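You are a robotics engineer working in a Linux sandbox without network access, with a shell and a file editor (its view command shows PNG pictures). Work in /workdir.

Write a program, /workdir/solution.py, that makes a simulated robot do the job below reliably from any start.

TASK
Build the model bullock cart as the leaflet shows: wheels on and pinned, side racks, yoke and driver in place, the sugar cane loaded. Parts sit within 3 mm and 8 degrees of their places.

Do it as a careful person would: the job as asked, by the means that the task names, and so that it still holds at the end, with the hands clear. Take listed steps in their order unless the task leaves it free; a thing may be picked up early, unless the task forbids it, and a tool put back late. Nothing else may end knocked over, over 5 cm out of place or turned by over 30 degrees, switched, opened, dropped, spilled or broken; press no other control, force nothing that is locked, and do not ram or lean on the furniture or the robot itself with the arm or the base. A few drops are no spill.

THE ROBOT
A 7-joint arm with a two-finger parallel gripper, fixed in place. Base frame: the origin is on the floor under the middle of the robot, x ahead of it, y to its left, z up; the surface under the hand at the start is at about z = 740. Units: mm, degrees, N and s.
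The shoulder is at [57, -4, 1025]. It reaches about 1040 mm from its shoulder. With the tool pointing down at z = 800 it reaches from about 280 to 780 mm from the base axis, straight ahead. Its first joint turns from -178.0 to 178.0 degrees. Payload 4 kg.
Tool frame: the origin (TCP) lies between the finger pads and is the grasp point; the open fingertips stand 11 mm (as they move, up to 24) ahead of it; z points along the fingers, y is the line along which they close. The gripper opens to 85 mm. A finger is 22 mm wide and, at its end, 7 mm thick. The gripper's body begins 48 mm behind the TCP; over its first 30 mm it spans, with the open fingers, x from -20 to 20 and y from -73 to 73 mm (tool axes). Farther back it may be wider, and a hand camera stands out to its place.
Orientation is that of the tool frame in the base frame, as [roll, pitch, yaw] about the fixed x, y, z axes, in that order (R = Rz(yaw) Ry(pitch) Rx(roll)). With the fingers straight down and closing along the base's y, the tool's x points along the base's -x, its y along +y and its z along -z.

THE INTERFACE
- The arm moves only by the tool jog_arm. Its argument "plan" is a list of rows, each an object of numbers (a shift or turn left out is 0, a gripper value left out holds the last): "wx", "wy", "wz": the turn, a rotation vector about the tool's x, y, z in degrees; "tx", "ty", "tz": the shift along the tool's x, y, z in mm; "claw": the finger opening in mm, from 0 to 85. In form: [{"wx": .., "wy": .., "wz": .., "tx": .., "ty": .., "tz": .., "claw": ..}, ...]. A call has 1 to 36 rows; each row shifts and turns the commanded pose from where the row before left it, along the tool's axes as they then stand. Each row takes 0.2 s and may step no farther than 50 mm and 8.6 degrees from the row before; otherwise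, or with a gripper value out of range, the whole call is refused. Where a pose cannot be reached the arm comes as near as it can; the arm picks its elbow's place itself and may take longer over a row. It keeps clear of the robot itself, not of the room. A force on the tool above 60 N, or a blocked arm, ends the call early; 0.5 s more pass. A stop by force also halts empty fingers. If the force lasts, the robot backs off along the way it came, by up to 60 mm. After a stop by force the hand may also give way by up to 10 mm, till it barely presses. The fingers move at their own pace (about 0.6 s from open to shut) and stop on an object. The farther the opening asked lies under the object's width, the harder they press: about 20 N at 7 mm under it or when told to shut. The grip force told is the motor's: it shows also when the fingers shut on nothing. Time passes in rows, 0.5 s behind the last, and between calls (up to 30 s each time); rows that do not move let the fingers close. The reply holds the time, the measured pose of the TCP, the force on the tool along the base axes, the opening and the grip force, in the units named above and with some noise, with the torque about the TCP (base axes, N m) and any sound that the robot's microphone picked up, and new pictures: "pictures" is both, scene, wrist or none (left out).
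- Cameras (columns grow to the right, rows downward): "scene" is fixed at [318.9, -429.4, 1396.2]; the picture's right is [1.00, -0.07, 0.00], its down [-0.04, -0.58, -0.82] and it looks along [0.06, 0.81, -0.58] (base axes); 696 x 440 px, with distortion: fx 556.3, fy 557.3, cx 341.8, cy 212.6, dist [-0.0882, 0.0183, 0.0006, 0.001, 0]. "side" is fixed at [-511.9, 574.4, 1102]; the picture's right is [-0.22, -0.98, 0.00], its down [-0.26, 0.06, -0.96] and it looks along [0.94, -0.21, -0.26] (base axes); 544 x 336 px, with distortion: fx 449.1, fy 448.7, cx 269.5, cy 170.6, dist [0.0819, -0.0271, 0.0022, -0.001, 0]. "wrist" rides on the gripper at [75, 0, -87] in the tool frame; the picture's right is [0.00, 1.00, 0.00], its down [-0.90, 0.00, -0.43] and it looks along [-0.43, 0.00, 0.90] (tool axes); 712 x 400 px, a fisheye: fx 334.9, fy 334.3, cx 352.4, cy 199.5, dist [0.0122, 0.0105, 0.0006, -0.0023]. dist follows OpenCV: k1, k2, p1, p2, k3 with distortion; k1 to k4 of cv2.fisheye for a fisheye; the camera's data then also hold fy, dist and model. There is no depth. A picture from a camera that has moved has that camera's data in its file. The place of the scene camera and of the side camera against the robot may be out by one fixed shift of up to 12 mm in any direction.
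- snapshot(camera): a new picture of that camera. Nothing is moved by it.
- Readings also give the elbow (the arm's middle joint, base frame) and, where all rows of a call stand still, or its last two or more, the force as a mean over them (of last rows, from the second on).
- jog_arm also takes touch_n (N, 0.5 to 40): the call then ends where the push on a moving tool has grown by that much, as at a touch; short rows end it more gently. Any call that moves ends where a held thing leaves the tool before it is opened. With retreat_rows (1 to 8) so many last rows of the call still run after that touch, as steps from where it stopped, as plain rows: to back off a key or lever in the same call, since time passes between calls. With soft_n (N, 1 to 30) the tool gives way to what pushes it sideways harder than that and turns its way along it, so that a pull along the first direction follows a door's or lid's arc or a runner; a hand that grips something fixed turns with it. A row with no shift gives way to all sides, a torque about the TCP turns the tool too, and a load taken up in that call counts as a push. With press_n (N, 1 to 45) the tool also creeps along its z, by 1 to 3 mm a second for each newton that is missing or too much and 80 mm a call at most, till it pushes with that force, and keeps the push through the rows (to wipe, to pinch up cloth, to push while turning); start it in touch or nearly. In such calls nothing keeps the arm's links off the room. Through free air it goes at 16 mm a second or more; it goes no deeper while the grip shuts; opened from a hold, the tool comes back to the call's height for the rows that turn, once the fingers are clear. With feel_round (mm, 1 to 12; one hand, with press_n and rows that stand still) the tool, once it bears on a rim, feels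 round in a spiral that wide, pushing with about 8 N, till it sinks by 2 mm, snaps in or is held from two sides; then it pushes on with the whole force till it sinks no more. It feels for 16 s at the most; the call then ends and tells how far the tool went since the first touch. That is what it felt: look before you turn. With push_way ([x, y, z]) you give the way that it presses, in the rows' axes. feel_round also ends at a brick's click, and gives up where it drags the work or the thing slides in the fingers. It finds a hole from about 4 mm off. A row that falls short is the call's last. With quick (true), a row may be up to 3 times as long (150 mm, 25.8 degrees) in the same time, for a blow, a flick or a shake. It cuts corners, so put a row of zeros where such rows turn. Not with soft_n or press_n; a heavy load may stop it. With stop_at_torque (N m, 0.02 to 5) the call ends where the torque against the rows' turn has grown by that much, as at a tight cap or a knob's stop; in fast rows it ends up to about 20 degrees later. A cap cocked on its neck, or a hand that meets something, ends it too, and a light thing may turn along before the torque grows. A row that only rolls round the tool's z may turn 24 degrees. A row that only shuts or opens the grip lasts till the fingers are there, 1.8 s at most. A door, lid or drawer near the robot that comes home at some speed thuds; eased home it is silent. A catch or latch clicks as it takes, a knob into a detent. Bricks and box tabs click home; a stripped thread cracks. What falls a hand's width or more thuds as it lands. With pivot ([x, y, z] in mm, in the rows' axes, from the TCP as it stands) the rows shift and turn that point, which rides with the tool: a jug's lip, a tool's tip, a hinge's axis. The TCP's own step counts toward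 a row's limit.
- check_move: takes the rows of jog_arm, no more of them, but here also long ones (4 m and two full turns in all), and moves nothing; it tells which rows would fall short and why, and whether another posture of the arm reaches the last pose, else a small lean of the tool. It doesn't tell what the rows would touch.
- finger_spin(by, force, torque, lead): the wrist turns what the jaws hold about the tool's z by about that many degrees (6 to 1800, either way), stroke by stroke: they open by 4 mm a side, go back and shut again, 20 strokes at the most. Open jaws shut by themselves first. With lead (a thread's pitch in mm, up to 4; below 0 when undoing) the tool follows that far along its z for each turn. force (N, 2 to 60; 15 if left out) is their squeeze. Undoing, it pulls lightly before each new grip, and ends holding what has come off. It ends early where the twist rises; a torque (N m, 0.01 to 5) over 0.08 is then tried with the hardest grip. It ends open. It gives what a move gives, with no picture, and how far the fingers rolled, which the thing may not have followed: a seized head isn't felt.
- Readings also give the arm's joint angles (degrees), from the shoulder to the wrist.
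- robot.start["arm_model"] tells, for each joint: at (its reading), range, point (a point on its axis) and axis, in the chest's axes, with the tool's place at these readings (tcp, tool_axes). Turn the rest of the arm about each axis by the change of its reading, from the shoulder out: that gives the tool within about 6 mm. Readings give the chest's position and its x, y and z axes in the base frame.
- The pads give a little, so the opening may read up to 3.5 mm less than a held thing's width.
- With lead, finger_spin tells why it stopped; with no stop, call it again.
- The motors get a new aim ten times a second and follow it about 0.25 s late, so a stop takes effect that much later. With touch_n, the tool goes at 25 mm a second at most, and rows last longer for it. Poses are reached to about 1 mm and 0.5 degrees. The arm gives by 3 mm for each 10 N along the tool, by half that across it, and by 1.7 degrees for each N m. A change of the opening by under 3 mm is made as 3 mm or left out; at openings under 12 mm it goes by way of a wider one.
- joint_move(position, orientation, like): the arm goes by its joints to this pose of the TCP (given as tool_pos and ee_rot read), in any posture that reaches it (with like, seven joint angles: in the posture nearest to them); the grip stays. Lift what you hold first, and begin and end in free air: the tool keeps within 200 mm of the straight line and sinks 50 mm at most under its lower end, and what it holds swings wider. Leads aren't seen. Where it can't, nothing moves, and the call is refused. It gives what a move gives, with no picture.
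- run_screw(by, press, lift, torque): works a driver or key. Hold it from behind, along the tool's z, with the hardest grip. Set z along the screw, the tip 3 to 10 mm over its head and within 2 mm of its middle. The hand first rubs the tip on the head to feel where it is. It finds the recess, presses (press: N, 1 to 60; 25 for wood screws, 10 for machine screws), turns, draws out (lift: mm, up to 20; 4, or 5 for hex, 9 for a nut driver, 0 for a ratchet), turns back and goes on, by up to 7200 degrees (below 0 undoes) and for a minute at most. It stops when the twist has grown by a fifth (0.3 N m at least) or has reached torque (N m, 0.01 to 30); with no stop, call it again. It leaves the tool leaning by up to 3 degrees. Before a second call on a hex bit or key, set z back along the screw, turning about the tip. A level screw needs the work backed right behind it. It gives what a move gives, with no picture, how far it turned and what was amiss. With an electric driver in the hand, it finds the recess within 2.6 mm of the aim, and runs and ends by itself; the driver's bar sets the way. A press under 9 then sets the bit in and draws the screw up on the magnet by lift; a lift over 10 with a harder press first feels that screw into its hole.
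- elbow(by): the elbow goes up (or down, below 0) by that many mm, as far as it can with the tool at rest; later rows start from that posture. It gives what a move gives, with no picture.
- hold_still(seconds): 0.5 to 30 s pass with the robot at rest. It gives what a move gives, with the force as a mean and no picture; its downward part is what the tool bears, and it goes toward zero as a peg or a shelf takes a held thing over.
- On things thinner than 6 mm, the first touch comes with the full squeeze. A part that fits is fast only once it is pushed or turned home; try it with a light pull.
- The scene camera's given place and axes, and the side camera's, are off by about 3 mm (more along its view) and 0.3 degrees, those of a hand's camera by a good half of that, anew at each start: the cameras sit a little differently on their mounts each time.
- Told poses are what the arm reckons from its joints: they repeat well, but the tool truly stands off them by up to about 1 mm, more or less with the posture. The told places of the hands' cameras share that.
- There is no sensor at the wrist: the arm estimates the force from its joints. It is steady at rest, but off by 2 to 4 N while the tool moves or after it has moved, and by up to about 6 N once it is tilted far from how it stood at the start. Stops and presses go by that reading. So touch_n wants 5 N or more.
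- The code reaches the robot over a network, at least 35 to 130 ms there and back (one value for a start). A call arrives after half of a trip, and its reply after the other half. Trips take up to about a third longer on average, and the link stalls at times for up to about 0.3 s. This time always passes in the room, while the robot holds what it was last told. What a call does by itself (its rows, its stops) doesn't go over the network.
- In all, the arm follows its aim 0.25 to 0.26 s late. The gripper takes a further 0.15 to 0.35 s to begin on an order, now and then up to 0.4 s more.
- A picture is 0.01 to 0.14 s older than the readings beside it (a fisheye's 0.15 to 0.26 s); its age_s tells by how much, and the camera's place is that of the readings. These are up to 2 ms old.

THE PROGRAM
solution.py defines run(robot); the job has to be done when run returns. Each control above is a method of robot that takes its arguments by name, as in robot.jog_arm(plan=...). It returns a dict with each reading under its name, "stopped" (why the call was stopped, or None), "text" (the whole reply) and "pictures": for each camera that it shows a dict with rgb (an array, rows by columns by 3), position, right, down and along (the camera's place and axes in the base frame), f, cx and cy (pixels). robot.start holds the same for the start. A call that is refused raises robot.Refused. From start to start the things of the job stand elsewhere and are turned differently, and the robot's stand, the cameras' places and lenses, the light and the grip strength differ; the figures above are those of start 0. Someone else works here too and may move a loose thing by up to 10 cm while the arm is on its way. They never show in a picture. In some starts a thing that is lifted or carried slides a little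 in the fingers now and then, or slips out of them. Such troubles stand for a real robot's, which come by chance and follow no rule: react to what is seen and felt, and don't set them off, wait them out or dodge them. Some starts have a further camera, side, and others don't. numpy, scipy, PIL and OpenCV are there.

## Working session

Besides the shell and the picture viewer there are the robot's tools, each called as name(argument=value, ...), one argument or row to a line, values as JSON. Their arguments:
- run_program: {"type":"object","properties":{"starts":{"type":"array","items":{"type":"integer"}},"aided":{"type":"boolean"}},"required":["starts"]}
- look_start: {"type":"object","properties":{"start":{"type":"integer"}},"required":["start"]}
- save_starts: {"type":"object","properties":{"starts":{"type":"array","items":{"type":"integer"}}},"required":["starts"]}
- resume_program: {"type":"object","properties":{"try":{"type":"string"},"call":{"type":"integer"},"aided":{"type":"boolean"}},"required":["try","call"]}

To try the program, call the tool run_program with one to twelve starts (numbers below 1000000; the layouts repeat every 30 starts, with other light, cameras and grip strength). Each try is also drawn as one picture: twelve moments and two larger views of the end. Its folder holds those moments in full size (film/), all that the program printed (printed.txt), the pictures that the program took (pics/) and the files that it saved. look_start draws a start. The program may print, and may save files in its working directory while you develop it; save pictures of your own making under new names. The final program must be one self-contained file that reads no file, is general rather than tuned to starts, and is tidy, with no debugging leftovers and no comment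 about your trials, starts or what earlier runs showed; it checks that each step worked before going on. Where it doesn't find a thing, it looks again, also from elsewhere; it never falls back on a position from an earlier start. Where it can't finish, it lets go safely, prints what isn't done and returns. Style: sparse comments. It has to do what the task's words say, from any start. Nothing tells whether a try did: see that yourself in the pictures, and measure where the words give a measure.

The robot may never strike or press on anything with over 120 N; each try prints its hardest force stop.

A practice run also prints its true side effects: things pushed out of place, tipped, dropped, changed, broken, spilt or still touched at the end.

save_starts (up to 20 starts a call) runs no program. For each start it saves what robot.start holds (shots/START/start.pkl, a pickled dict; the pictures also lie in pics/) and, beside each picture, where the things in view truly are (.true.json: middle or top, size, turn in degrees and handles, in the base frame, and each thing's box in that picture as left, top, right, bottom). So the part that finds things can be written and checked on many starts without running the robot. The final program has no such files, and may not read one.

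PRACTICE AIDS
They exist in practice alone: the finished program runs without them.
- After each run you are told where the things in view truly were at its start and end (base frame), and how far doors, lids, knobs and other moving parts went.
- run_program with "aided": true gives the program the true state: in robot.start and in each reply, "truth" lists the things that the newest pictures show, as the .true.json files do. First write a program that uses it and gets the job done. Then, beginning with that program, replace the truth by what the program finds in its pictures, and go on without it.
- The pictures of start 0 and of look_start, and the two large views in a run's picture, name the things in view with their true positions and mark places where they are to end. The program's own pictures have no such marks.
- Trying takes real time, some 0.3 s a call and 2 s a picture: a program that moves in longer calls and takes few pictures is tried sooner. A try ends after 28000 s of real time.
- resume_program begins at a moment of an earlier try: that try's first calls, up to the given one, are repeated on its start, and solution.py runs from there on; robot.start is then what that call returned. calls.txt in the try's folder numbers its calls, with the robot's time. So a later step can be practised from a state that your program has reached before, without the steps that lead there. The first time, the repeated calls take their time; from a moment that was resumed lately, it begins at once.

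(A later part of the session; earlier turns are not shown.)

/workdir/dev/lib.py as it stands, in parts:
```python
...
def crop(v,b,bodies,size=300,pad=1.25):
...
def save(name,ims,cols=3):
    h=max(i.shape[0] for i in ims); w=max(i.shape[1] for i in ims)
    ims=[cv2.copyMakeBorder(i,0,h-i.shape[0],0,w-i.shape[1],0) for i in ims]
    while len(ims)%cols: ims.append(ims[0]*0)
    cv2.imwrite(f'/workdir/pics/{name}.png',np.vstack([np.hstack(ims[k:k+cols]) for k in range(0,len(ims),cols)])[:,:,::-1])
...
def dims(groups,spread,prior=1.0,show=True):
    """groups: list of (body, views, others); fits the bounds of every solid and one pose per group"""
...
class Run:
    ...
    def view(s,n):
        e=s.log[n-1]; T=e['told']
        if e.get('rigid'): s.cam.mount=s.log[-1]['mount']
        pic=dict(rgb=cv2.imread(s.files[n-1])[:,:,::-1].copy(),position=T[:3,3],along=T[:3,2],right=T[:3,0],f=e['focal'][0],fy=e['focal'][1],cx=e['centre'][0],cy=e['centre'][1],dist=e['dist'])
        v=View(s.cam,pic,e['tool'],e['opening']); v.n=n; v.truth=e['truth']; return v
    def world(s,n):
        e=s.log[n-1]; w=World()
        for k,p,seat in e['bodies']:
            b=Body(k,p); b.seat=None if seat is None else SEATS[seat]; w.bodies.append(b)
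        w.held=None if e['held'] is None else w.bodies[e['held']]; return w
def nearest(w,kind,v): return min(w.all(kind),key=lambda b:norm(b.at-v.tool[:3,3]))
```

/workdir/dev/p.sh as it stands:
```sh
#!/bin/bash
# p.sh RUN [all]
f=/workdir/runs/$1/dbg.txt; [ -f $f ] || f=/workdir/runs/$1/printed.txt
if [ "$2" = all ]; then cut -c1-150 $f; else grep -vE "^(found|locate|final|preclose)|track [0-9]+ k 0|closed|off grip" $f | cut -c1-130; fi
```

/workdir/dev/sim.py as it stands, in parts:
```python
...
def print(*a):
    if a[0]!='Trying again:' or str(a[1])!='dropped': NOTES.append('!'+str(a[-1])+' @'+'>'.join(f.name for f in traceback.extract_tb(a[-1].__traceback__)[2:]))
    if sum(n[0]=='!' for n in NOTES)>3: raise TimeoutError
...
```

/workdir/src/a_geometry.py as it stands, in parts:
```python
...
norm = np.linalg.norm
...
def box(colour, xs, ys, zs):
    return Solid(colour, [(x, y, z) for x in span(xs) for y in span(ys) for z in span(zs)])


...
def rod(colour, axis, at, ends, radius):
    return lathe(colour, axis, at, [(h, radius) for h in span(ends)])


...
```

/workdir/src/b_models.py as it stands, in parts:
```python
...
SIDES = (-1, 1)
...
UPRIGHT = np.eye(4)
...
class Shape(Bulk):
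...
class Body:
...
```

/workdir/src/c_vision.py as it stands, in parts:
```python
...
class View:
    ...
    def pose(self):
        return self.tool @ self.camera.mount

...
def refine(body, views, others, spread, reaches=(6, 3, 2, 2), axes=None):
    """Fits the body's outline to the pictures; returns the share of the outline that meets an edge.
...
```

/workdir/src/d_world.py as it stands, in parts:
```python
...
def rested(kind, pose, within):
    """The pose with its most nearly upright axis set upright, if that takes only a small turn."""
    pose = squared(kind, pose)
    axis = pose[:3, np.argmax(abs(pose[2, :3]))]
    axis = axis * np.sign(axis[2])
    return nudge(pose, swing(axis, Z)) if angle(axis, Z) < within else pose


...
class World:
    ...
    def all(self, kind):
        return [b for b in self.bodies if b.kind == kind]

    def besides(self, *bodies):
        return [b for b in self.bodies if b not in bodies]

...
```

run_program(
  starts=[152,155,160,166,169,172],
  aided=true,
)

```text
start 152: the program ran to its end; ended at 835 s after 386 calls; force stops 0; side effects: none; picture: runs/017_start152/film.png
truly, at the start (base frame, mm): model cart with bullocks middle [396.0, 424.0, 786.0], turned -45.0 degrees; cart wheel middle [77.0, 488.0, 782.0], turned 42.0 degrees; brass linch pin middle [106.0, 594.0, 760.0], turned -45.0 degrees; cart wheel middle [337.0, 541.0, 782.0], turned -37.0 degrees; brass linch pin middle [249.0, 453.0, 754.0], turned 62.0 degrees; side rack middle [606.0, 308.0, 773.0], turned -56.0 degrees; side rack middle [640.0, 258.0, 773.0], turned -56.0 degrees; yoke middle [523.0, 190.0, 774.0], turned -56.0 degrees; driver doll middle [454.0, 321.0, 770.0], turned 31.0 degrees; sugar cane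 bundle middle [684.0, 185.0, 780.0], turned -56.0 degrees; load board middle [605.0, 204.0, 754.0], turned -56.0 degrees
truly, at the end (base frame, mm): model cart with bullocks middle [396.0, 424.0, 786.0], turned -45.0 degrees; cart wheel middle [498.0, 450.0, 795.0], turned -45.0 degrees; brass linch pin middle [408.0, 540.0, 802.0], turned 10.0 degrees; cart wheel middle [422.0, 526.0, 795.0], turned -45.0 degrees; brass linch pin middle [513.0, 436.0, 802.0], turned -134.0 degrees; side rack middle [440.0, 508.0, 831.0], turned -45.0 degrees; side rack middle [562.0, 436.0, 744.0], turned 142.0 degrees; yoke middle [523.0, 190.0, 774.0], turned -56.0 degrees; driver doll middle [454.0, 321.0, 770.0], turned 31.0 degrees; sugar cane bundle middle [684.0, 185.0, 780.0], turned -56.0 degrees; load board middle [605.0, 204.0, 754.0], turned -56.0 degrees
Trying again: upset
Trying again: the rack isn't between the fingers
Trying again: the fingers didn't close on the rack
Trying again: the fingers didn't close on the rack
Trying again: the fingers didn't close on the rack
Trying again: the rack can't be set aside
Trying again: the rack can't be set aside
Trying again: the rack can't be set aside
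Trying again: the rack can't be set aside
Trying again: the rack can't be set aside
Not done (the rack can't be set aside); still to fit: rack, yoke, driver, cane

start 155: the program ran to its end; ended at 1113 s after 543 calls; force stops 0; side effects: none; picture: runs/017_start155/film.png
truly, at the start (base frame, mm): model cart with bullocks middle [526.0, 304.0, 786.0], turned -41.0 degrees; cart wheel middle [295.0, 593.0, 788.0], turned -40.0 degrees; brass linch pin middle [214.0, 497.0, 760.0], turned -40.0 degrees; cart wheel middle [315.0, 296.0, 782.0], turned 124.0 degrees; brass linch pin middle [455.0, 115.0, 754.0], turned 63.0 degrees; side rack middle [695.0, 239.0, 773.0], turned -43.0 degrees; side rack middle [738.0, 198.0, 773.0], turned -43.0 degrees; yoke middle [639.0, 107.0, 774.0], turned -43.0 degrees; driver doll middle [654.0, -18.0, 770.0], turned -54.0 degrees; sugar cane bundle middle [797.0, 137.0, 780.0], turned -43.0 degrees; wheel board middle [293.0, 528.0, 750.0], turned -40.0 degrees
truly, at the end (base frame, mm): model cart with bullocks middle [526.0, 304.0, 786.0], turned -41.0 degrees; cart wheel middle [626.0, 337.0, 795.0], turned -41.0 degrees; brass linch pin middle [640.0, 324.0, 802.0], turned -133.0 degrees; cart wheel middle [545.0, 408.0, 795.0], turned 139.0 degrees; brass linch pin middle [530.0, 420.0, 802.0], turned 157.0 degrees; side rack middle [563.0, 390.0, 831.0], turned 139.0 degrees; side rack middle [606.0, 354.0, 831.0], turned -41.0 degrees; yoke middle [455.0, 223.0, 820.0], turned -41.0 degrees; driver doll middle [536.0, 317.0, 838.0], turned -42.0 degrees; sugar cane bundle middle [590.0, 378.0, 833.0], turned -41.0 degrees
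Trying again: upset
Trying again: upset
The cart is built.

start 160: the program ran to its end; ended at 1428 s after 647 calls; force stops 0; side effects: none; picture: runs/017_start160/film.png
truly, at the start (base frame, mm): model cart with bullocks middle [325.0, 424.0, 786.0], turned -45.0 degrees; cart wheel middle [120.0, 684.0, 788.0], turned -41.0 degrees; brass linch pin middle [37.0, 589.0, 760.0], turned -41.0 degrees; cart wheel middle [162.0, 346.0, 755.0], turned 45.0 degrees; brass linch pin middle [353.0, 294.0, 754.0], turned 59.0 degrees; side rack middle [486.0, 319.0, 773.0], turned -34.0 degrees; side rack middle [536.0, 286.0, 773.0], turned -34.0 degrees; yoke middle [453.0, 179.0, 774.0], turned -34.0 degrees; driver doll middle [336.0, 170.0, 770.0], turned -86.0 degrees; sugar cane bundle middle [604.0, 235.0, 780.0], turned -34.0 degrees; wheel board middle [117.0, 620.0, 750.0], turned -41.0 degrees
truly, at the end (base frame, mm): model cart with bullocks middle [281.0, 456.0, 786.0], turned -39.0 degrees; cart wheel middle [296.0, 560.0, 795.0], turned -39.0 degrees; brass linch pin middle [281.0, 572.0, 802.0], turned -144.0 degrees; cart wheel middle [379.0, 492.0, 795.0], turned -39.0 degrees; brass linch pin middle [396.0, 480.0, 802.0], turned -110.0 degrees; side rack middle [315.0, 544.0, 831.0], turned -39.0 degrees; side rack middle [93.0, 553.0, 764.0], turned 16.0 degrees; yoke middle [453.0, 179.0, 774.0], turned -34.0 degrees; driver doll middle [336.0, 170.0, 770.0], turned -86.0 degrees; sugar cane bundle middle [604.0, 235.0, 780.0], turned -34.0 degrees; wheel board middle [117.0, 620.0, 750.0], turned -41.0 degrees
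Trying again: there is no free way for the hand
Trying again: no grip suits the wheel
Trying again: the wheel doesn't sit right
Trying again: upset
Trying again: the fingers didn't close on the rack
Trying again: the rack slipped out of the fingers
Trying again: the rack can't be set aside
Trying again: the rack can't be set aside
Trying again: the rack slipped out of the fingers
Trying again: no grip suits the rack
Trying again: the rack can't be set aside
Trying again: the rack can't be set aside
Trying again: the rack can't be set aside
Trying again: the rack can't be set aside
Trying again: the rack can't be set aside
Not done (the rack can't be set aside); still to fit: rack, yoke, driver, cane

start 166: the program ran to its end; ended at 532 s after 289 calls; force stops 0; side effects: none; picture: runs/017_start166/film.png
truly, at the start (base frame, mm): model cart with bullocks middle [438.0, 417.0, 786.0], turned -43.0 degrees; cart wheel middle [288.0, 503.0, 782.0], turned -1.0 degrees; brass linch pin middle [130.0, 618.0, 760.0], turned -42.0 degrees; cart wheel middle [330.0, 883.0, 782.0], turned 180.0 degrees; brass linch pin middle [409.0, 568.0, 754.0], turned 13.0 degrees; side rack middle [607.0, 337.0, 773.0], turned -45.0 degrees; side rack middle [649.0, 295.0, 773.0], turned -45.0 degrees; yoke middle [547.0, 206.0, 774.0], turned -45.0 degrees; driver doll middle [730.0, 120.0, 770.0], turned 124.0 degrees; sugar cane bundle middle [706.0, 232.0, 780.0], turned -45.0 degrees
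truly, at the end (base frame, mm): model cart with bullocks middle [438.0, 418.0, 786.0], turned -42.0 degrees; cart wheel middle [459.0, 520.0, 795.0], turned -43.0 degrees; brass linch pin middle [554.0, 434.0, 802.0], turned -28.0 degrees; cart wheel middle [539.0, 447.0, 795.0], turned 138.0 degrees; brass linch pin middle [445.0, 535.0, 802.0], turned 22.0 degrees; side rack middle [520.0, 466.0, 831.0], turned -42.0 degrees; side rack middle [689.0, 328.0, 764.0], turned -11.0 degrees; yoke middle [547.0, 206.0, 774.0], turned -45.0 degrees; driver doll middle [730.0, 120.0, 770.0], turned 124.0 degrees; sugar cane bundle middle [706.0, 232.0, 780.0], turned -45.0 degrees; load board middle [625.0, 235.0, 754.0], turned -45.0 degrees
Trying again: upset
Trying again: the rack isn't between the fingers
Trying again: the rack can't be set aside
Trying again: the rack can't be set aside
Trying again: the rack can't be set aside
Trying again: the rack can't be set aside
Trying again: the rack can't be set aside
Not done (the rack can't be set aside); still to fit: rack, yoke, driver, cane

start 169: the program ran to its end; ended at 568 s after 304 calls; force stops 0; side effects: none; picture: runs/017_start169/film.png
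truly, at the start (base frame, mm): model cart with bullocks middle [358.0, 446.0, 786.0], turned -46.0 degrees; cart wheel middle [136.0, 443.0, 782.0], turned 83.0 degrees; brass linch pin middle [73.0, 623.0, 760.0], turned -46.0 degrees; cart wheel middle [369.0, 653.0, 782.0], turned 134.0 degrees; brass linch pin middle [227.0, 500.0, 754.0], turned 17.0 degrees; side rack middle [562.0, 354.0, 773.0], turned -45.0 degrees; side rack middle [605.0, 312.0, 773.0], turned -45.0 degrees; yoke middle [502.0, 223.0, 774.0], turned -45.0 degrees; driver doll middle [426.0, 340.0, 770.0], turned -153.0 degrees; sugar cane bundle middle [661.0, 248.0, 780.0], turned -45.0 degrees; load board middle [580.0, 252.0, 754.0], turned -45.0 degrees; bullock cart leaflet middle [541.0, 693.0, 873.0], turned -42.0 degrees
truly, at the end (base frame, mm): model cart with bullocks middle [358.0, 446.0, 786.0], turned -46.0 degrees; cart wheel middle [384.0, 548.0, 795.0], turned -46.0 degrees; brass linch pin middle [474.0, 456.0, 802.0], turned 141.0 degrees; cart wheel middle [460.0, 470.0, 795.0], turned 134.0 degrees; brass linch pin middle [370.0, 562.0, 802.0], turned -4.0 degrees; side rack middle [597.0, 336.0, 764.0], turned 141.0 degrees; side rack middle [402.0, 529.0, 831.0], turned -46.0 degrees; yoke middle [502.0, 223.0, 774.0], turned -45.0 degrees; driver doll middle [426.0, 340.0, 770.0], turned -153.0 degrees; sugar cane bundle middle [661.0, 248.0, 780.0], turned -45.0 degrees; load board middle [580.0, 252.0, 754.0], turned -45.0 degrees
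Trying again: upset
Trying again: the rack can't be set aside
Trying again: the rack can't be set aside
Trying again: no grip suits the rack
Trying again: the rack can't be set aside
Trying again: the rack can't be set aside
Trying again: the rack can't be set aside
Trying again: the rack can't be set aside
Trying again: the rack can't be set aside
Not done (the rack can't be set aside); still to fit: rack, yoke, driver, cane

start 172: the program ran to its end; ended at 1069 s after 537 calls; force stops 0; side effects: cart driver on the floor; picture: runs/017_start172/film.png
truly, at the start (base frame, mm): model cart with bullocks middle [408.0, 361.0, 786.0], turned -44.0 degrees; cart wheel middle [230.0, 647.0, 788.0], turned -45.0 degrees; brass linch pin middle [141.0, 559.0, 760.0], turned -45.0 degrees; cart wheel middle [343.0, 498.0, 782.0], turned 130.0 degrees; brass linch pin middle [177.0, 388.0, 754.0], turned -128.0 degrees; side rack middle [598.0, 261.0, 773.0], turned -35.0 degrees; side rack middle [647.0, 226.0, 773.0], turned -35.0 degrees; yoke middle [561.0, 121.0, 774.0], turned -35.0 degrees; driver doll middle [404.0, 175.0, 770.0], turned -130.0 degrees; sugar cane bundle middle [714.0, 173.0, 780.0], turned -35.0 degrees; wheel board middle [223.0, 583.0, 750.0], turned -45.0 degrees; bullock cart leaflet middle [609.0, 589.0, 873.0], turned -48.0 degrees
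truly, at the end (base frame, mm): model cart with bullocks middle [408.0, 361.0, 786.0], turned -44.0 degrees; cart wheel middle [433.0, 463.0, 795.0], turned -44.0 degrees; brass linch pin middle [419.0, 478.0, 802.0], turned 1.0 degrees; cart wheel middle [509.0, 389.0, 795.0], turned 135.0 degrees; brass linch pin middle [523.0, 375.0, 802.0], turned -58.0 degrees; side rack middle [451.0, 445.0, 831.0], turned -45.0 degrees; side rack middle [491.0, 406.0, 831.0], turned 135.0 degrees; yoke middle [498.0, 199.0, 746.0], turned 52.0 degrees; driver doll middle [280.0, 88.0, 12.0], turned 136.0 degrees; sugar cane bundle middle [714.0, 173.0, 780.0], turned -35.0 degrees; load board middle [633.0, 163.0, 754.0], turned -35.0 degrees
Trying again: upset
Trying again: the way for the rack isn't free
Trying again: no grip suits the rack
Trying again: the rack slipped out of the fingers
Trying again: the rack doesn't sit right
Trying again: upset
Trying again: the yoke can't be set aside
Trying again: the yoke can't be set aside
Trying again: the yoke can't be set aside
Trying again: the yoke can't be set aside
Trying again: the yoke can't be set aside
Not done (the yoke can't be set aside); still to fit: yoke, driver, cane
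```

```bash
cd /workdir; for s in 152 166 169; do echo == $s; dev/p.sh 017_start$s all | awk '/UPSET/{f=1} f' | head -48; done
```

```text
== 152
UPSET rack 15 [554.7 353.9 776.2]
Trying again: upset
found rack 51,52,53 [548.8 367.6 745.3] 0.87 0.98 0.98 0.95 err [-2.2  1.6  1.3] tilt 92/90
locate rack 54,55 [606.8 307.8 771.9] 0.34 0.87 0.87 0.99 err [ 0.8 -0.2 -1.1] tilt 1/0
PICK rack call 201 t 666 grip 2 open 24 slope 1 roll 4 cost 4
preclose rack 54,55,56 [606.6 307.5 771.3] 0.46 0.89 0.89 0.98 err [ 0.6 -0.5 -1.7] tilt 1/0
  closed 8.2
  off grip [-0.8  0.3  0.7  0.4 -0.2 -0.1]
  seeming 57 0.90 [-0.2 -0.1 -0.1  0.2  0.1  0. ]
  track 58 k 0 2.18/2.18 [-0.   0.  -0.  -0.1 -0.1  0. ] err [ 1.3 -0.4 -2.2] tilt 1/1
  track 59 k 0 2.06/2.06 [ 0.   0.   0.  -0.1  0.1 -0.1] err [ 0.3  0.4 -2. ] tilt 0/0
locate cart 59 [460.2 488.5 738.9] 0.25 0.86 0.82 0.99 err [ 1.4  0.5 -1.2] tilt 0/0
  track 60 k 0 2.09/2.09 [ 0.   0.   0.  -0.1  0.1 -0. ] err [ 0.7  0.1 -2.1] tilt 0/0
locate cart 59,60 [460.6 488.3 738.8] 0.45 0.82 0.77 0.86 err [ 1.6  0.3 -1.3] tilt 0/0
PUT rack call 217 drop 0 open 14 slope 0 roll -8 cost 17
  peck [0. 0.] left -0.6 [ 0.3 -0. ] False
locate rack 61,62 [440.  508.2 828.2] 0.32 0.77 0.62 0.98 err [-0.   0.2 -2.8] tilt 1/0
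locate cart 61,62 [460.2 488.4 738.3] 0.59 0.86 0.83 0.96 err [ 1.3  0.3 -1.8] tilt 0/0
  seated? rack [-0.6 -0.3 -1.3] 0.8
locate rack 63,64 [551.8 366.1 744.9] 0.53 0.97 0.97 0.78 err [0.8 0.1 0.9] tilt 83/90
locate rack 65,66 [552.  365.9 744.6] 0.53 0.96 0.96 0.82 err [ 1.  -0.1  0.6] tilt 84/90
ASIDE rack [-1.  0.  0.] [ 0.  0. 24.]
locate rack 67,68 [550.9 366.5 744.3] 0.49 0.97 0.97 0.47 err [-0.1  0.5  0.3] tilt 90/90
PICK rack call 240 t 887 grip 15 open 41 slope 1 roll 2 cost 23
preclose rack 67,68,69 [550.5 367.  744.2] 0.72 0.78 0.78 0.27 err [-43.5 -37.   -0.8] tilt 91/84
Trying again: the rack isn't between the fingers
locate rack 70,71,72 [592.6 404.6 745.5] 0.85 0.96 0.96 0.96 err [-2.4  1.6  1.5] tilt 93/90
locate rack 73,74 [593.3 403.6 744.5] 0.59 0.95 0.95 0.94 err [-1.7  0.6  0.5] tilt 93/90
ASIDE rack [-1.  0.  0.] [ 0.  0. 24.]
locate rack 75,76 [594.7 403.5 746.1] 0.51 0.96 0.96 0.86 err [-0.3  0.5  2.1] tilt 97/90
PICK rack call 269 t 1066 grip 15 open 52 slope 7 roll 7 cost 24
preclose rack 75,76,77 [595.6 404.3 744.4] 0.72 0.96 0.96 0.66 err [0.6 1.3 0.4] tilt 85/90
  closed 0.0
Trying again: the fingers didn't close on the rack
locate rack 78,79,80 [580.7 418.5 744.7] 0.86 0.97 0.97 0.97 err [-2.3  1.5  0.7] tilt 93/90
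locate rack 81,82 [581.1 417.4 744.5] 0.59 0.95 0.95 0.94 err [-1.9  0.4  0.5] tilt 93/90
ASIDE rack [-1.  0.  0.] [ 0.  0. 24.]
locate rack 83,84 [583.7 418.  745.8] 0.52 0.95 0.95 0.87 err [0.7 1.  1.8] tilt 96/90
PICK rack call 294 t 1241 grip 15 open 52 slope 6 roll 7 cost 19
preclose rack 83,84,85 [583.5 417.9 744.1] 0.71 0.97 0.97 0.53 err [0.5 0.9 0.1] tilt 85/90
  closed 0.0
Trying again: the fingers didn't close on the rack
locate rack 86,87,88 [571.6 429.2 744.4] 0.85 0.97 0.97 0.89 err [-1.4  2.2  0.4] tilt 93/90
locate rack 89,90 [571.5 427.8 744.7] 0.59 0.94 0.94 0.92 err [-1.5  0.8  0.7] tilt 92/90
ASIDE rack [-1.  0.  0.] [ 0.  0. 24.]
locate rack 91,92 [573.3 428.  745.5] 0.52 0.93 0.93 0.86 err [0.3 1.  1.5] tilt 96/90
PICK rack call 322 t 1417 grip 15 open 52 slope 6 roll 12 cost 21
preclose rack 91,92,93 [574.  428.7 744.8] 0.71 0.94 0.94 0.61 err [1.  1.7 0.8] tilt 84/90
== 166
UPSET rack 10 [694.2 326.8 785.2]
Trying again: upset
found rack 51,52,53 [680.2 328.6 765. ] 0.90 0.87 0.87 0.91 err [-8.8  0.6  1. ] tilt 105/90
locate rack 54,55 [608.1 337.1 771.9] 0.35 0.71 0.71 0.98 err [ 1.1  0.1 -1.1] tilt 1/0
PICK rack call 185 t 622 grip 2 open 24 slope 1 roll 13 cost 4
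preclose rack 54,55,56 [607.9 337.1 772.2] 0.46 0.77 0.77 0.98 err [ 0.9  0.1 -0.8] tilt 0/0
  closed 8.1
  off grip [-0.6  0.2 -0.2  0.7  0.1  0.1]
  seeming 57 0.92 [-0.1 -0.1 -0.1  0.2 -0.5  0.1]
  track 58 k 0 2.10/2.10 [-0.   0.  -0.  -0.  -0.1 -0.1] err [ 0.9 -0.6 -1.6] tilt 1/1
  track 59 k 0 2.00/2.00 [-0.  -0.  -0.   0.  -0.1  0. ] err [ 1.  -0.5 -1.2] tilt 0/1
locate cart 59 [500.5 484.3 739.1] 0.23 0.87 0.84 0.92 err [ 2.6 -0.5 -1. ] tilt 0/0
  track 60 k 0 2.00/2.00 [-0.  -0.  -0.  -0.  -0.  -0.1] err [ 0.8  0.  -0.9] tilt 0/0
locate cart 59,60 [500.3 484.3 739.4] 0.41 0.83 0.77 0.84 err [ 2.3 -0.6 -0.9] tilt 0/0
PUT rack call 201 drop 0 open 14 slope 0 roll 5 cost 16
  peck [0. 0.] left -0.3 [0.2 0.4] False
locate rack 61,62 [521.2 465.1 829.5] 0.34 0.62 0.52 0.99 err [ 1.2 -0.9 -1.5] tilt 1/0
locate cart 61,62 [500.5 484.3 739.4] 0.58 0.83 0.81 0.95 err [ 2.4 -0.5 -0.8] tilt 0/0
  seated? rack [ 0.1  0.1 -0.9] 0.9
locate rack 63,64 [689.6 326.8 763.3] 0.53 0.73 0.73 0.93 err [ 0.6 -1.2 -0.7] tilt 93/90
locate rack 65,66 [689.7 326.8 763.5] 0.54 0.77 0.77 0.90 err [ 0.7 -1.2 -0.5] tilt 93/90
ASIDE rack [0. 1. 0.] [ 0.   0.  71.7]
locate rack 67,68 [689.3 327.8 766.3] 0.50 0.95 0.95 0.89 err [ 0.3 -0.2  2.3] tilt 95/90
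PICK rack call 226 t 728 grip 32 open 52 slope 44 roll 123 cost 31
preclose rack 67,68,69 [689.3 326.7 762.9] 0.78 0.97 0.97 0.80 err [ 0.3 -1.3 -1.1] tilt 78/90
Trying again: the rack isn't between the fingers
locate rack 73,74 [690.2 326.9 762.1] 0.57 0.89 0.89 0.77 err [ 1.2 -1.1 -1.9] tilt 87/90
Trying again: the rack can't be set aside
locate rack 78,79 [690.1 327.  761.9] 0.57 0.88 0.88 0.84 err [ 1.1 -1.  -2.1] tilt 86/90
Trying again: the rack can't be set aside
locate rack 83,84 [689.9 327.  762.9] 0.57 0.89 0.89 0.79 err [ 0.9 -1.  -1.1] tilt 86/90
Trying again: the rack can't be set aside
locate rack 88,89 [690.  326.9 762.7] 0.57 0.89 0.89 0.80 err [ 1.  -1.1 -1.3] tilt 86/90
Trying again: the rack can't be set aside
locate rack 93,94 [690.1 327.  762.4] 0.57 0.92 0.92 0.77 err [ 1.1 -1.  -1.6] tilt 86/90
Trying again: the rack can't be set aside
Not done (the rack can't be set aside); still to fit: rack, yoke, driver, cane
== 169
UPSET rack 11 [592.6 394.8 787.2]
Trying again: upset
found rack 51,52,53 [581.  405.7 768.6] 0.87 0.87 0.87 0.65 err [-8.   6.7  4.6] tilt 104/90
locate rack 54,55 [604.7 311.9 772.3] 0.35 0.80 0.80 0.98 err [-0.3 -0.1 -0.7] tilt 1/0
PICK rack call 189 t 638 grip 0 open 24 slope 1 roll 15 cost 5
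preclose rack 54,55,56 [604.6 311.6 771.6] 0.47 0.84 0.84 0.91 err [-0.4 -0.4 -1.4] tilt 1/0
  closed 7.9
  off grip [-0.3  0.2  0.8  0.3 -0.3  0.1]
  seeming 57 0.90 [-0.6 -0.2 -0.7  0.4  0.5  0.1]
  track 58 k 0 2.02/2.02 [ 0.  0. -0. -0. -0. -0.] err [ 0.4  0.2 -1.4] tilt 1/0
  track 59 k 0 2.03/2.03 [ 0.  -0.  -0.  -0.1  0.  -0.1] err [ 0.1 -0.3 -1.8] tilt 0/0
locate cart 59 [422.4 509.2 740.5] 0.24 0.84 0.79 0.98 err [ 1.1 -0.4  0.4] tilt 0/0
  track 60 k 0 2.05/2.05 [ 0.   0.  -0.  -0.1 -0.  -0. ] err [-0.1  0.3 -2.1] tilt 0/1
locate cart 59,60 [422.2 508.9 739.9] 0.42 0.80 0.75 0.89 err [ 0.8 -0.7 -0.3] tilt 0/0
PUT rack call 204 drop 0 open 14 slope 0 roll -2 cost 20
  peck [0. 0.] left -1.0 [-0.2  0.6] False
locate rack 61,62 [402.4 528.5 830.2] 0.37 0.86 0.86 0.98 err [ 0.4 -0.5 -0.8] tilt 1/0
locate cart 61,62 [422.1 508.8 740.3] 0.58 0.84 0.78 0.98 err [ 0.8 -0.7  0.2] tilt 0/0
  seated? rack [ 0.1 -0.2 -1.1] 1.3
locate rack 63,64 [589.6 397.9 761.7] 0.52 0.87 0.87 0.78 err [ 0.6 -1.1 -2.3] tilt 83/90
locate rack 65,66 [589.9 399.2 765.1] 0.51 0.90 0.90 0.74 err [0.9 0.2 1.1] tilt 81/90
Trying again: the rack can't be set aside
locate rack 70,71 [589.9 398.  761.5] 0.59 0.99 0.99 0.96 err [ 0.9 -1.  -2.5] tilt 86/90
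Trying again: the rack can't be set aside
locate rack 75,76 [589.9 398.  761.5] NONE err [-7.1 62.  -2.5] tilt 86/90
locate rack 77,78 [596.9 335.7 763.5] 0.48 0.94 0.94 0.65 err [-0.1 -0.3 -0.5] tilt 90/90
ASIDE rack [-1.  0.  0.] [ 0.  0. 24.]
locate rack 79,80 [597.  335.8 763.2] 0.55 0.93 0.93 0.80 err [-0.  -0.2 -0.8] tilt 82/90
Trying again: no grip suits the rack
locate rack 84,85 [596.9 335.2 762.4] 0.60 0.96 0.96 0.96 err [-0.1 -0.8 -1.6] tilt 85/90
Trying again: the rack can't be set aside
locate rack 89,90 [597.  335.  762.1] 0.60 0.97 0.97 0.96 err [ 0.  -1.  -1.9] tilt 85/90
Trying again: the rack can't be set aside
locate rack 94,95 [596.4 335.7 763.8] 0.60 0.96 0.96 0.95 err [-0.6 -0.3 -0.2] tilt 85/90
Trying again: the rack can't be set aside
locate rack 99,100 [597.  335.4 762.3] 0.60 0.96 0.96 0.98 err [-0.  -0.6 -1.7] tilt 85/90
Trying again: the rack can't be set aside
locate rack 104,105 [596.9 335.3 762.4] 0.60 0.96 0.96 0.98 err [-0.1 -0.7 -1.6] tilt 85/90
Trying again: the rack can't be set aside
Not done (the rack can't be set aside); still to fit: rack, yoke, driver, cane
```

```bash
cd /workdir; export OMP_NUM_THREADS=1 OPENBLAS_NUM_THREADS=1
cat > /tmp/t.py <<'EOF'
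exec(open('/workdir/dev/lib.py').read())
ims=[]
for name,ns in (('017_start152',(73,74,76,77)),('017_start166',(63,64,68,69)),('017_start169',(70,71,79,80))):
    r=Run(name)
    for n in ns:
        v=r.view(n); w=r.world(n+1); b=min(w.all('rack'),key=lambda b:abs(b.pose[2,2])); ims.append(crop(v,b,w.bodies,380,1.2))
    print([t for t in v.truth if 'rack' in t['name']])
save('m',ims,4)
EOF
python /tmp/t.py
```

```text
[{'name': 'side rack', 'centre': [440.0, 508.0, 831.0], 'size': [8.0, 104.0, 46.0], 'yaw': -45.0, 'tilt': 0, 'foot_top_z': [808.0, 854.0]}, {'name': 'side rack', 'centre': [595.0, 403.0, 744.0], 'size': [8.0, 104.0, 46.0], 'yaw': 128.0, 'tilt': 90, 'foot_top_z': [740.0, 748.0]}]
[{'name': 'side rack', 'centre': [520.0, 466.0, 831.0], 'size': [8.0, 104.0, 46.0], 'yaw': -42.0, 'tilt': 0, 'foot_top_z': [808.0, 854.0]}, {'name': 'side rack', 'centre': [689.0, 328.0, 764.0], 'size': [8.0, 104.0, 46.0], 'yaw': -11.0, 'tilt': 90, 'foot_top_z': [760.0, 768.0]}]
[{'name': 'side rack', 'centre': [597.0, 336.0, 764.0], 'size': [8.0, 104.0, 46.0], 'yaw': 141.0, 'tilt': 90, 'foot_top_z': [760.0, 768.0]}, {'name': 'side rack', 'centre': [402.0, 529.0, 831.0], 'size': [8.0, 104.0, 46.0], 'yaw': -46.0, 'tilt': 0, 'foot_top_z': [808.0, 854.0]}]
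```

View /workdir/pics/m.png

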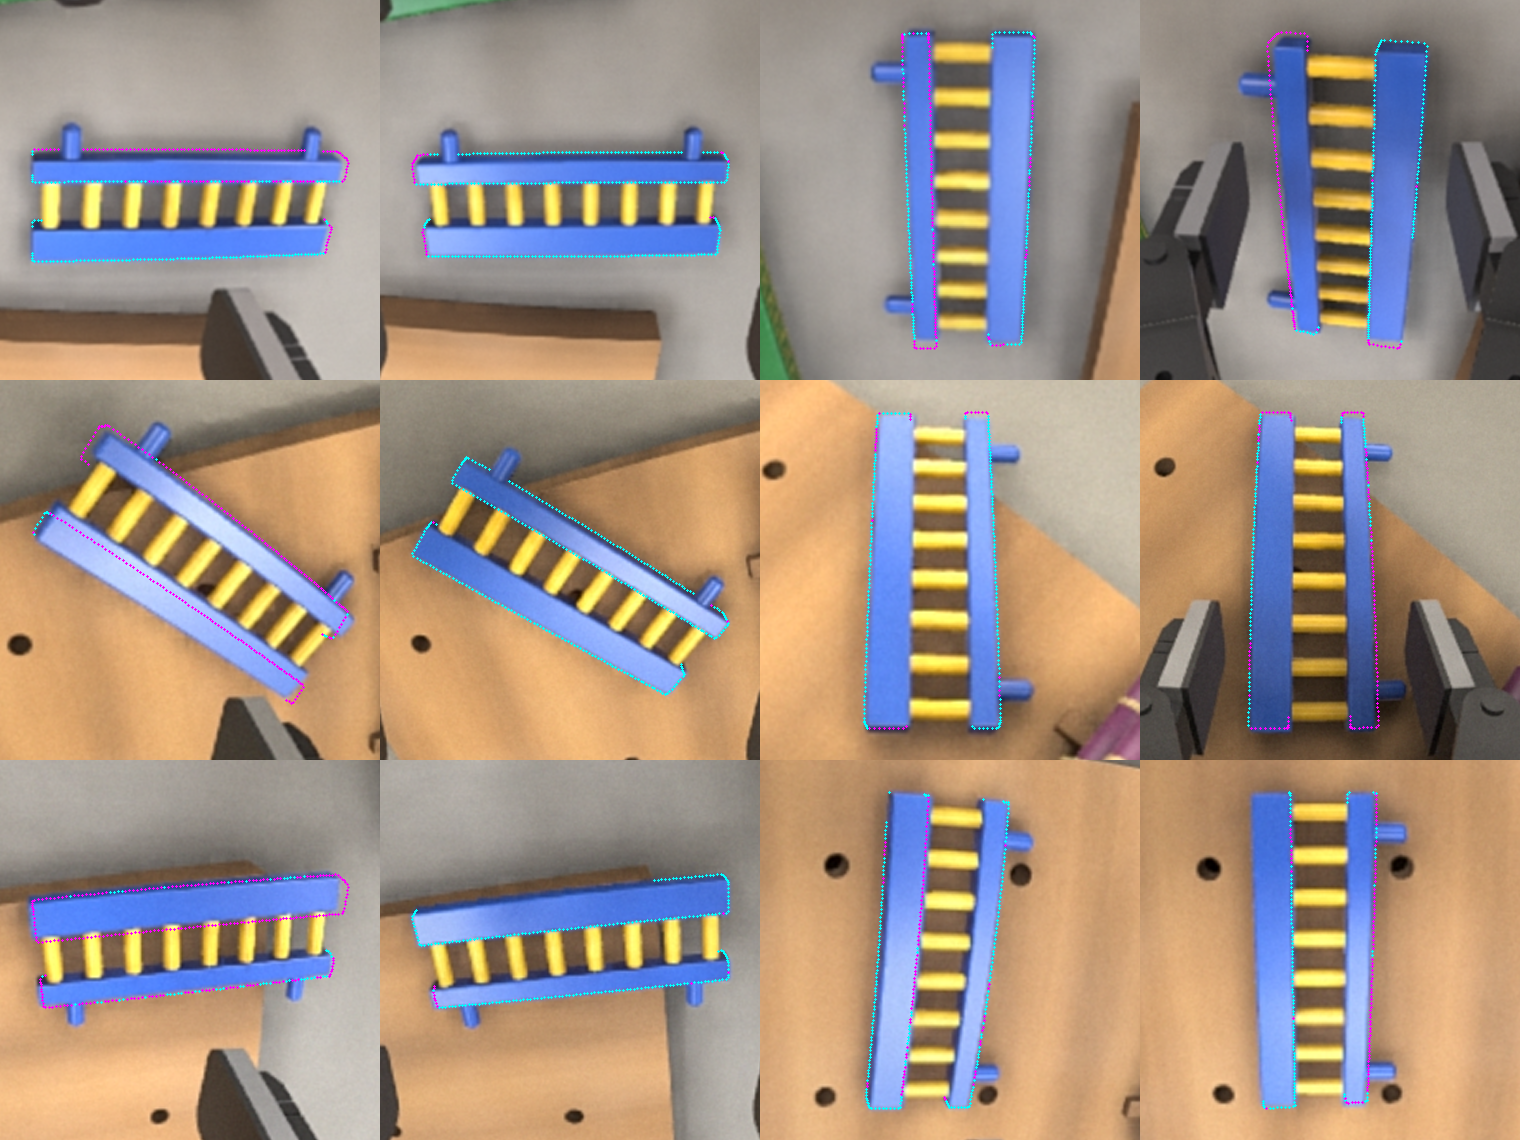

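```bash
cd /workdir; export OMP_NUM_THREADS=1 OPENBLAS_NUM_THREADS=1
cat > dev/t43.py <<'EOF'
exec(open('/workdir/dev/lib.py').read())
def shape():
    solids = [box("blue", 3.2, 51.7, (-12.8, -5.6)), box("blue", 4, 51.7, (12.5, 23.1))]
    solids += [rod("blue", Z, (0, 40 * s, 0), (-22.5, -12.8), 2.7) for s in SIDES]
    solids += [rod("yellow", Z, (0, y, 0), (-5.6, 12.5), 2.7) for y in np.linspace(-46.5,46.5,8)]
    return Shape(solids, 2.5, "blue", [UPRIGHT])
sh=shape(); G=[]; ims=[]
for name,groups in (('017_start152',((63,64),(65,66),(73,74),(75,76,77),(83,84,85),(54,55,56),(61,62))),('017_start166',((63,64),(67,68,69),(73,74),(54,55,56),(61,62))),('017_start169',((63,64),(70,71),(77,78),(79,80),(54,55,56),(61,62)))):
    r=Run(name)
    for ns in groups:
        V=[r.view(n) for n in ns]; w=r.world(ns[-1]+1); b=nearest(w,'rack',V[-1]); O=[o for o in w.besides(b)]
        c=Body('rack',rested('rack',b.pose,25),sh); t=min([t for t in V[-1].truth if 'rack' in t['name']],key=lambda t:norm(t['centre']-c.at)); c.pose[2,3]=t['centre'][2]
        o=refine(c,V,O,[3,3,1,.1,.1,4],(8,5,3,2)); print(name,ns,'%.2f'%o,c.at-t['centre']); G.append((c,V,O)); ims.append(crop(V[-1],c,O+[c],300,1.2))
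print(dims(G,[1,1,1,.2,.2,.2]).round(1))
save('m',ims[:15],5)
EOF
python dev/t43.py
```

```text
017_start152 (63, 64) 0.77 [-0.4 -0.1 -1.1]
017_start152 (65, 66) 0.79 [-0.7 -0.4 -2. ]
017_start152 (73, 74) 0.74 [-0.7  0.3 -2. ]
017_start152 (75, 76, 77) 0.74 [-0.5  0.1 -1.3]
017_start152 (83, 84, 85) 0.72 [-0.5 -0.2 -1.1]
017_start152 (54, 55, 56) 0.95 [ 0.4 -0.3 -1.7]
017_start152 (61, 62) 0.94 [ 0.1 -0.3 -2.6]
017_start166 (63, 64) 0.81 [ 0.7 -1.7 -0.8]
017_start166 (67, 68, 69) 0.69 [ 0.3 -0.9  0.7]
017_start166 (73, 74) 0.81 [ 1.3 -1.5 -1.1]
017_start166 (54, 55, 56) 0.95 [ 0.8  0.2 -0.9]
017_start166 (61, 62) 0.92 [ 0.9 -0.7 -1.4]
017_start169 (63, 64) 0.79 [ 0.4 -0.7 -0.1]
017_start169 (70, 71) 0.81 [ 0.7 -0.8 -0.7]
017_start169 (77, 78) 0.77 [-0.3 -0.5  0.9]
017_start169 (79, 80) 0.80 [-0.4 -0.3  0.1]
017_start169 (54, 55, 56) 0.87 [-0.5 -0.5 -1.2]
017_start169 (61, 62) 0.91 [ 0.1  0.  -0.4]
median miss 0.638 -> 0.289
blue      -3.41(-0.2)    3.66(+0.5)  -51.74(-0.0)   51.64(-0.1)  -12.36(+0.4)   -4.75(+0.8)
blue      -3.68(+0.3)    4.09(+0.1)  -51.64(+0.1)   51.63(-0.1)   11.65(-0.9)   23.02(-0.1)
blue      -2.70(+0.0)    3.16(+0.5)  -42.80(-0.1)  -37.23(+0.1)  -22.06(+0.4)   -12.8(  ? )
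blue      -2.39(+0.3)    2.53(-0.2)   37.28(-0.0)   42.81(+0.1)  -22.13(+0.4)   -12.8(  ? )
yellow    -2.02(+0.7)    1.03(-1.7)  -48.67(+0.5)  -43.48(+0.3)    -5.6(  ? )    12.5(  ? )
yellow    -2.24(+0.5)    1.29(-1.4)  -35.45(+0.5)  -30.38(+0.1)    -5.6(  ? )    12.5(  ? )
yellow    -2.42(+0.3)    1.92(-0.8)  -22.20(+0.4)  -17.27(-0.0)    -5.6(  ? )    12.5(  ? )
yellow    -2.60(+0.1)    2.15(-0.6)   -8.93(+0.4)   -4.14(-0.2)    -5.6(  ? )    12.5(  ? )
yellow    -2.53(+0.2)    2.13(-0.6)    4.15(+0.2)    9.07(-0.3)    -5.6(  ? )    12.5(  ? )
yellow    -2.45(+0.3)    1.89(-0.8)   17.32(+0.1)   22.20(-0.4)    -5.6(  ? )    12.5(  ? )
yellow    -2.18(+0.5)    1.86(-0.8)   30.50(-0.0)   35.52(-0.4)    -5.6(  ? )    12.5(  ? )
yellow    -2.04(+0.7)    1.59(-1.1)   43.59(-0.2)   48.69(-0.5)    -5.6(  ? )    12.5(  ? )
[[-0.1  0.2 -0.1  0.   0.   0.1]
 [ 0.1  0.1 -0.1 -0.   0.1 -0.2]
 [-0.4 -0.1 -0.2 -0.1 -0.1  0.1]
 [-0.1  0.2 -0.1  0.   0.1  0. ]
 [-0.1  0.2 -0.1  0.1  0.2 -0. ]
 [-0.2  0.1  0.2 -0.1  0.   0. ]
 [-0.1  0.4  0.6  0.  -0.1 -0. ]
 [-0.7 -0.4 -0.5 -0.1 -0.1  0. ]
 [-0.2  0.2 -0.2 -0.   0.1  0.1]
 [-1.  -0.3  0.7 -0.1  0.1 -0.1]
 [-0.1  0.   0.4 -0.1 -0.2  0. ]
 [-0.2  0.1  0.5  0.   0.   0. ]
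 [ 0.2 -0.1 -0.1  0.1  0.   0.2]
 [-0.5  0.1  0.3  0.1  0.1 -0.2]
 [ 0.4 -0.1 -0.  -0.1 -0.   0.1]
 [-0.3 -0.2 -0.1  0.   0.  -0.2]
 [-0.2  0.2  0.   0.1  0.   0. ]
 [-0.   0.   0.  -0.  -0.  -0. ]]
```

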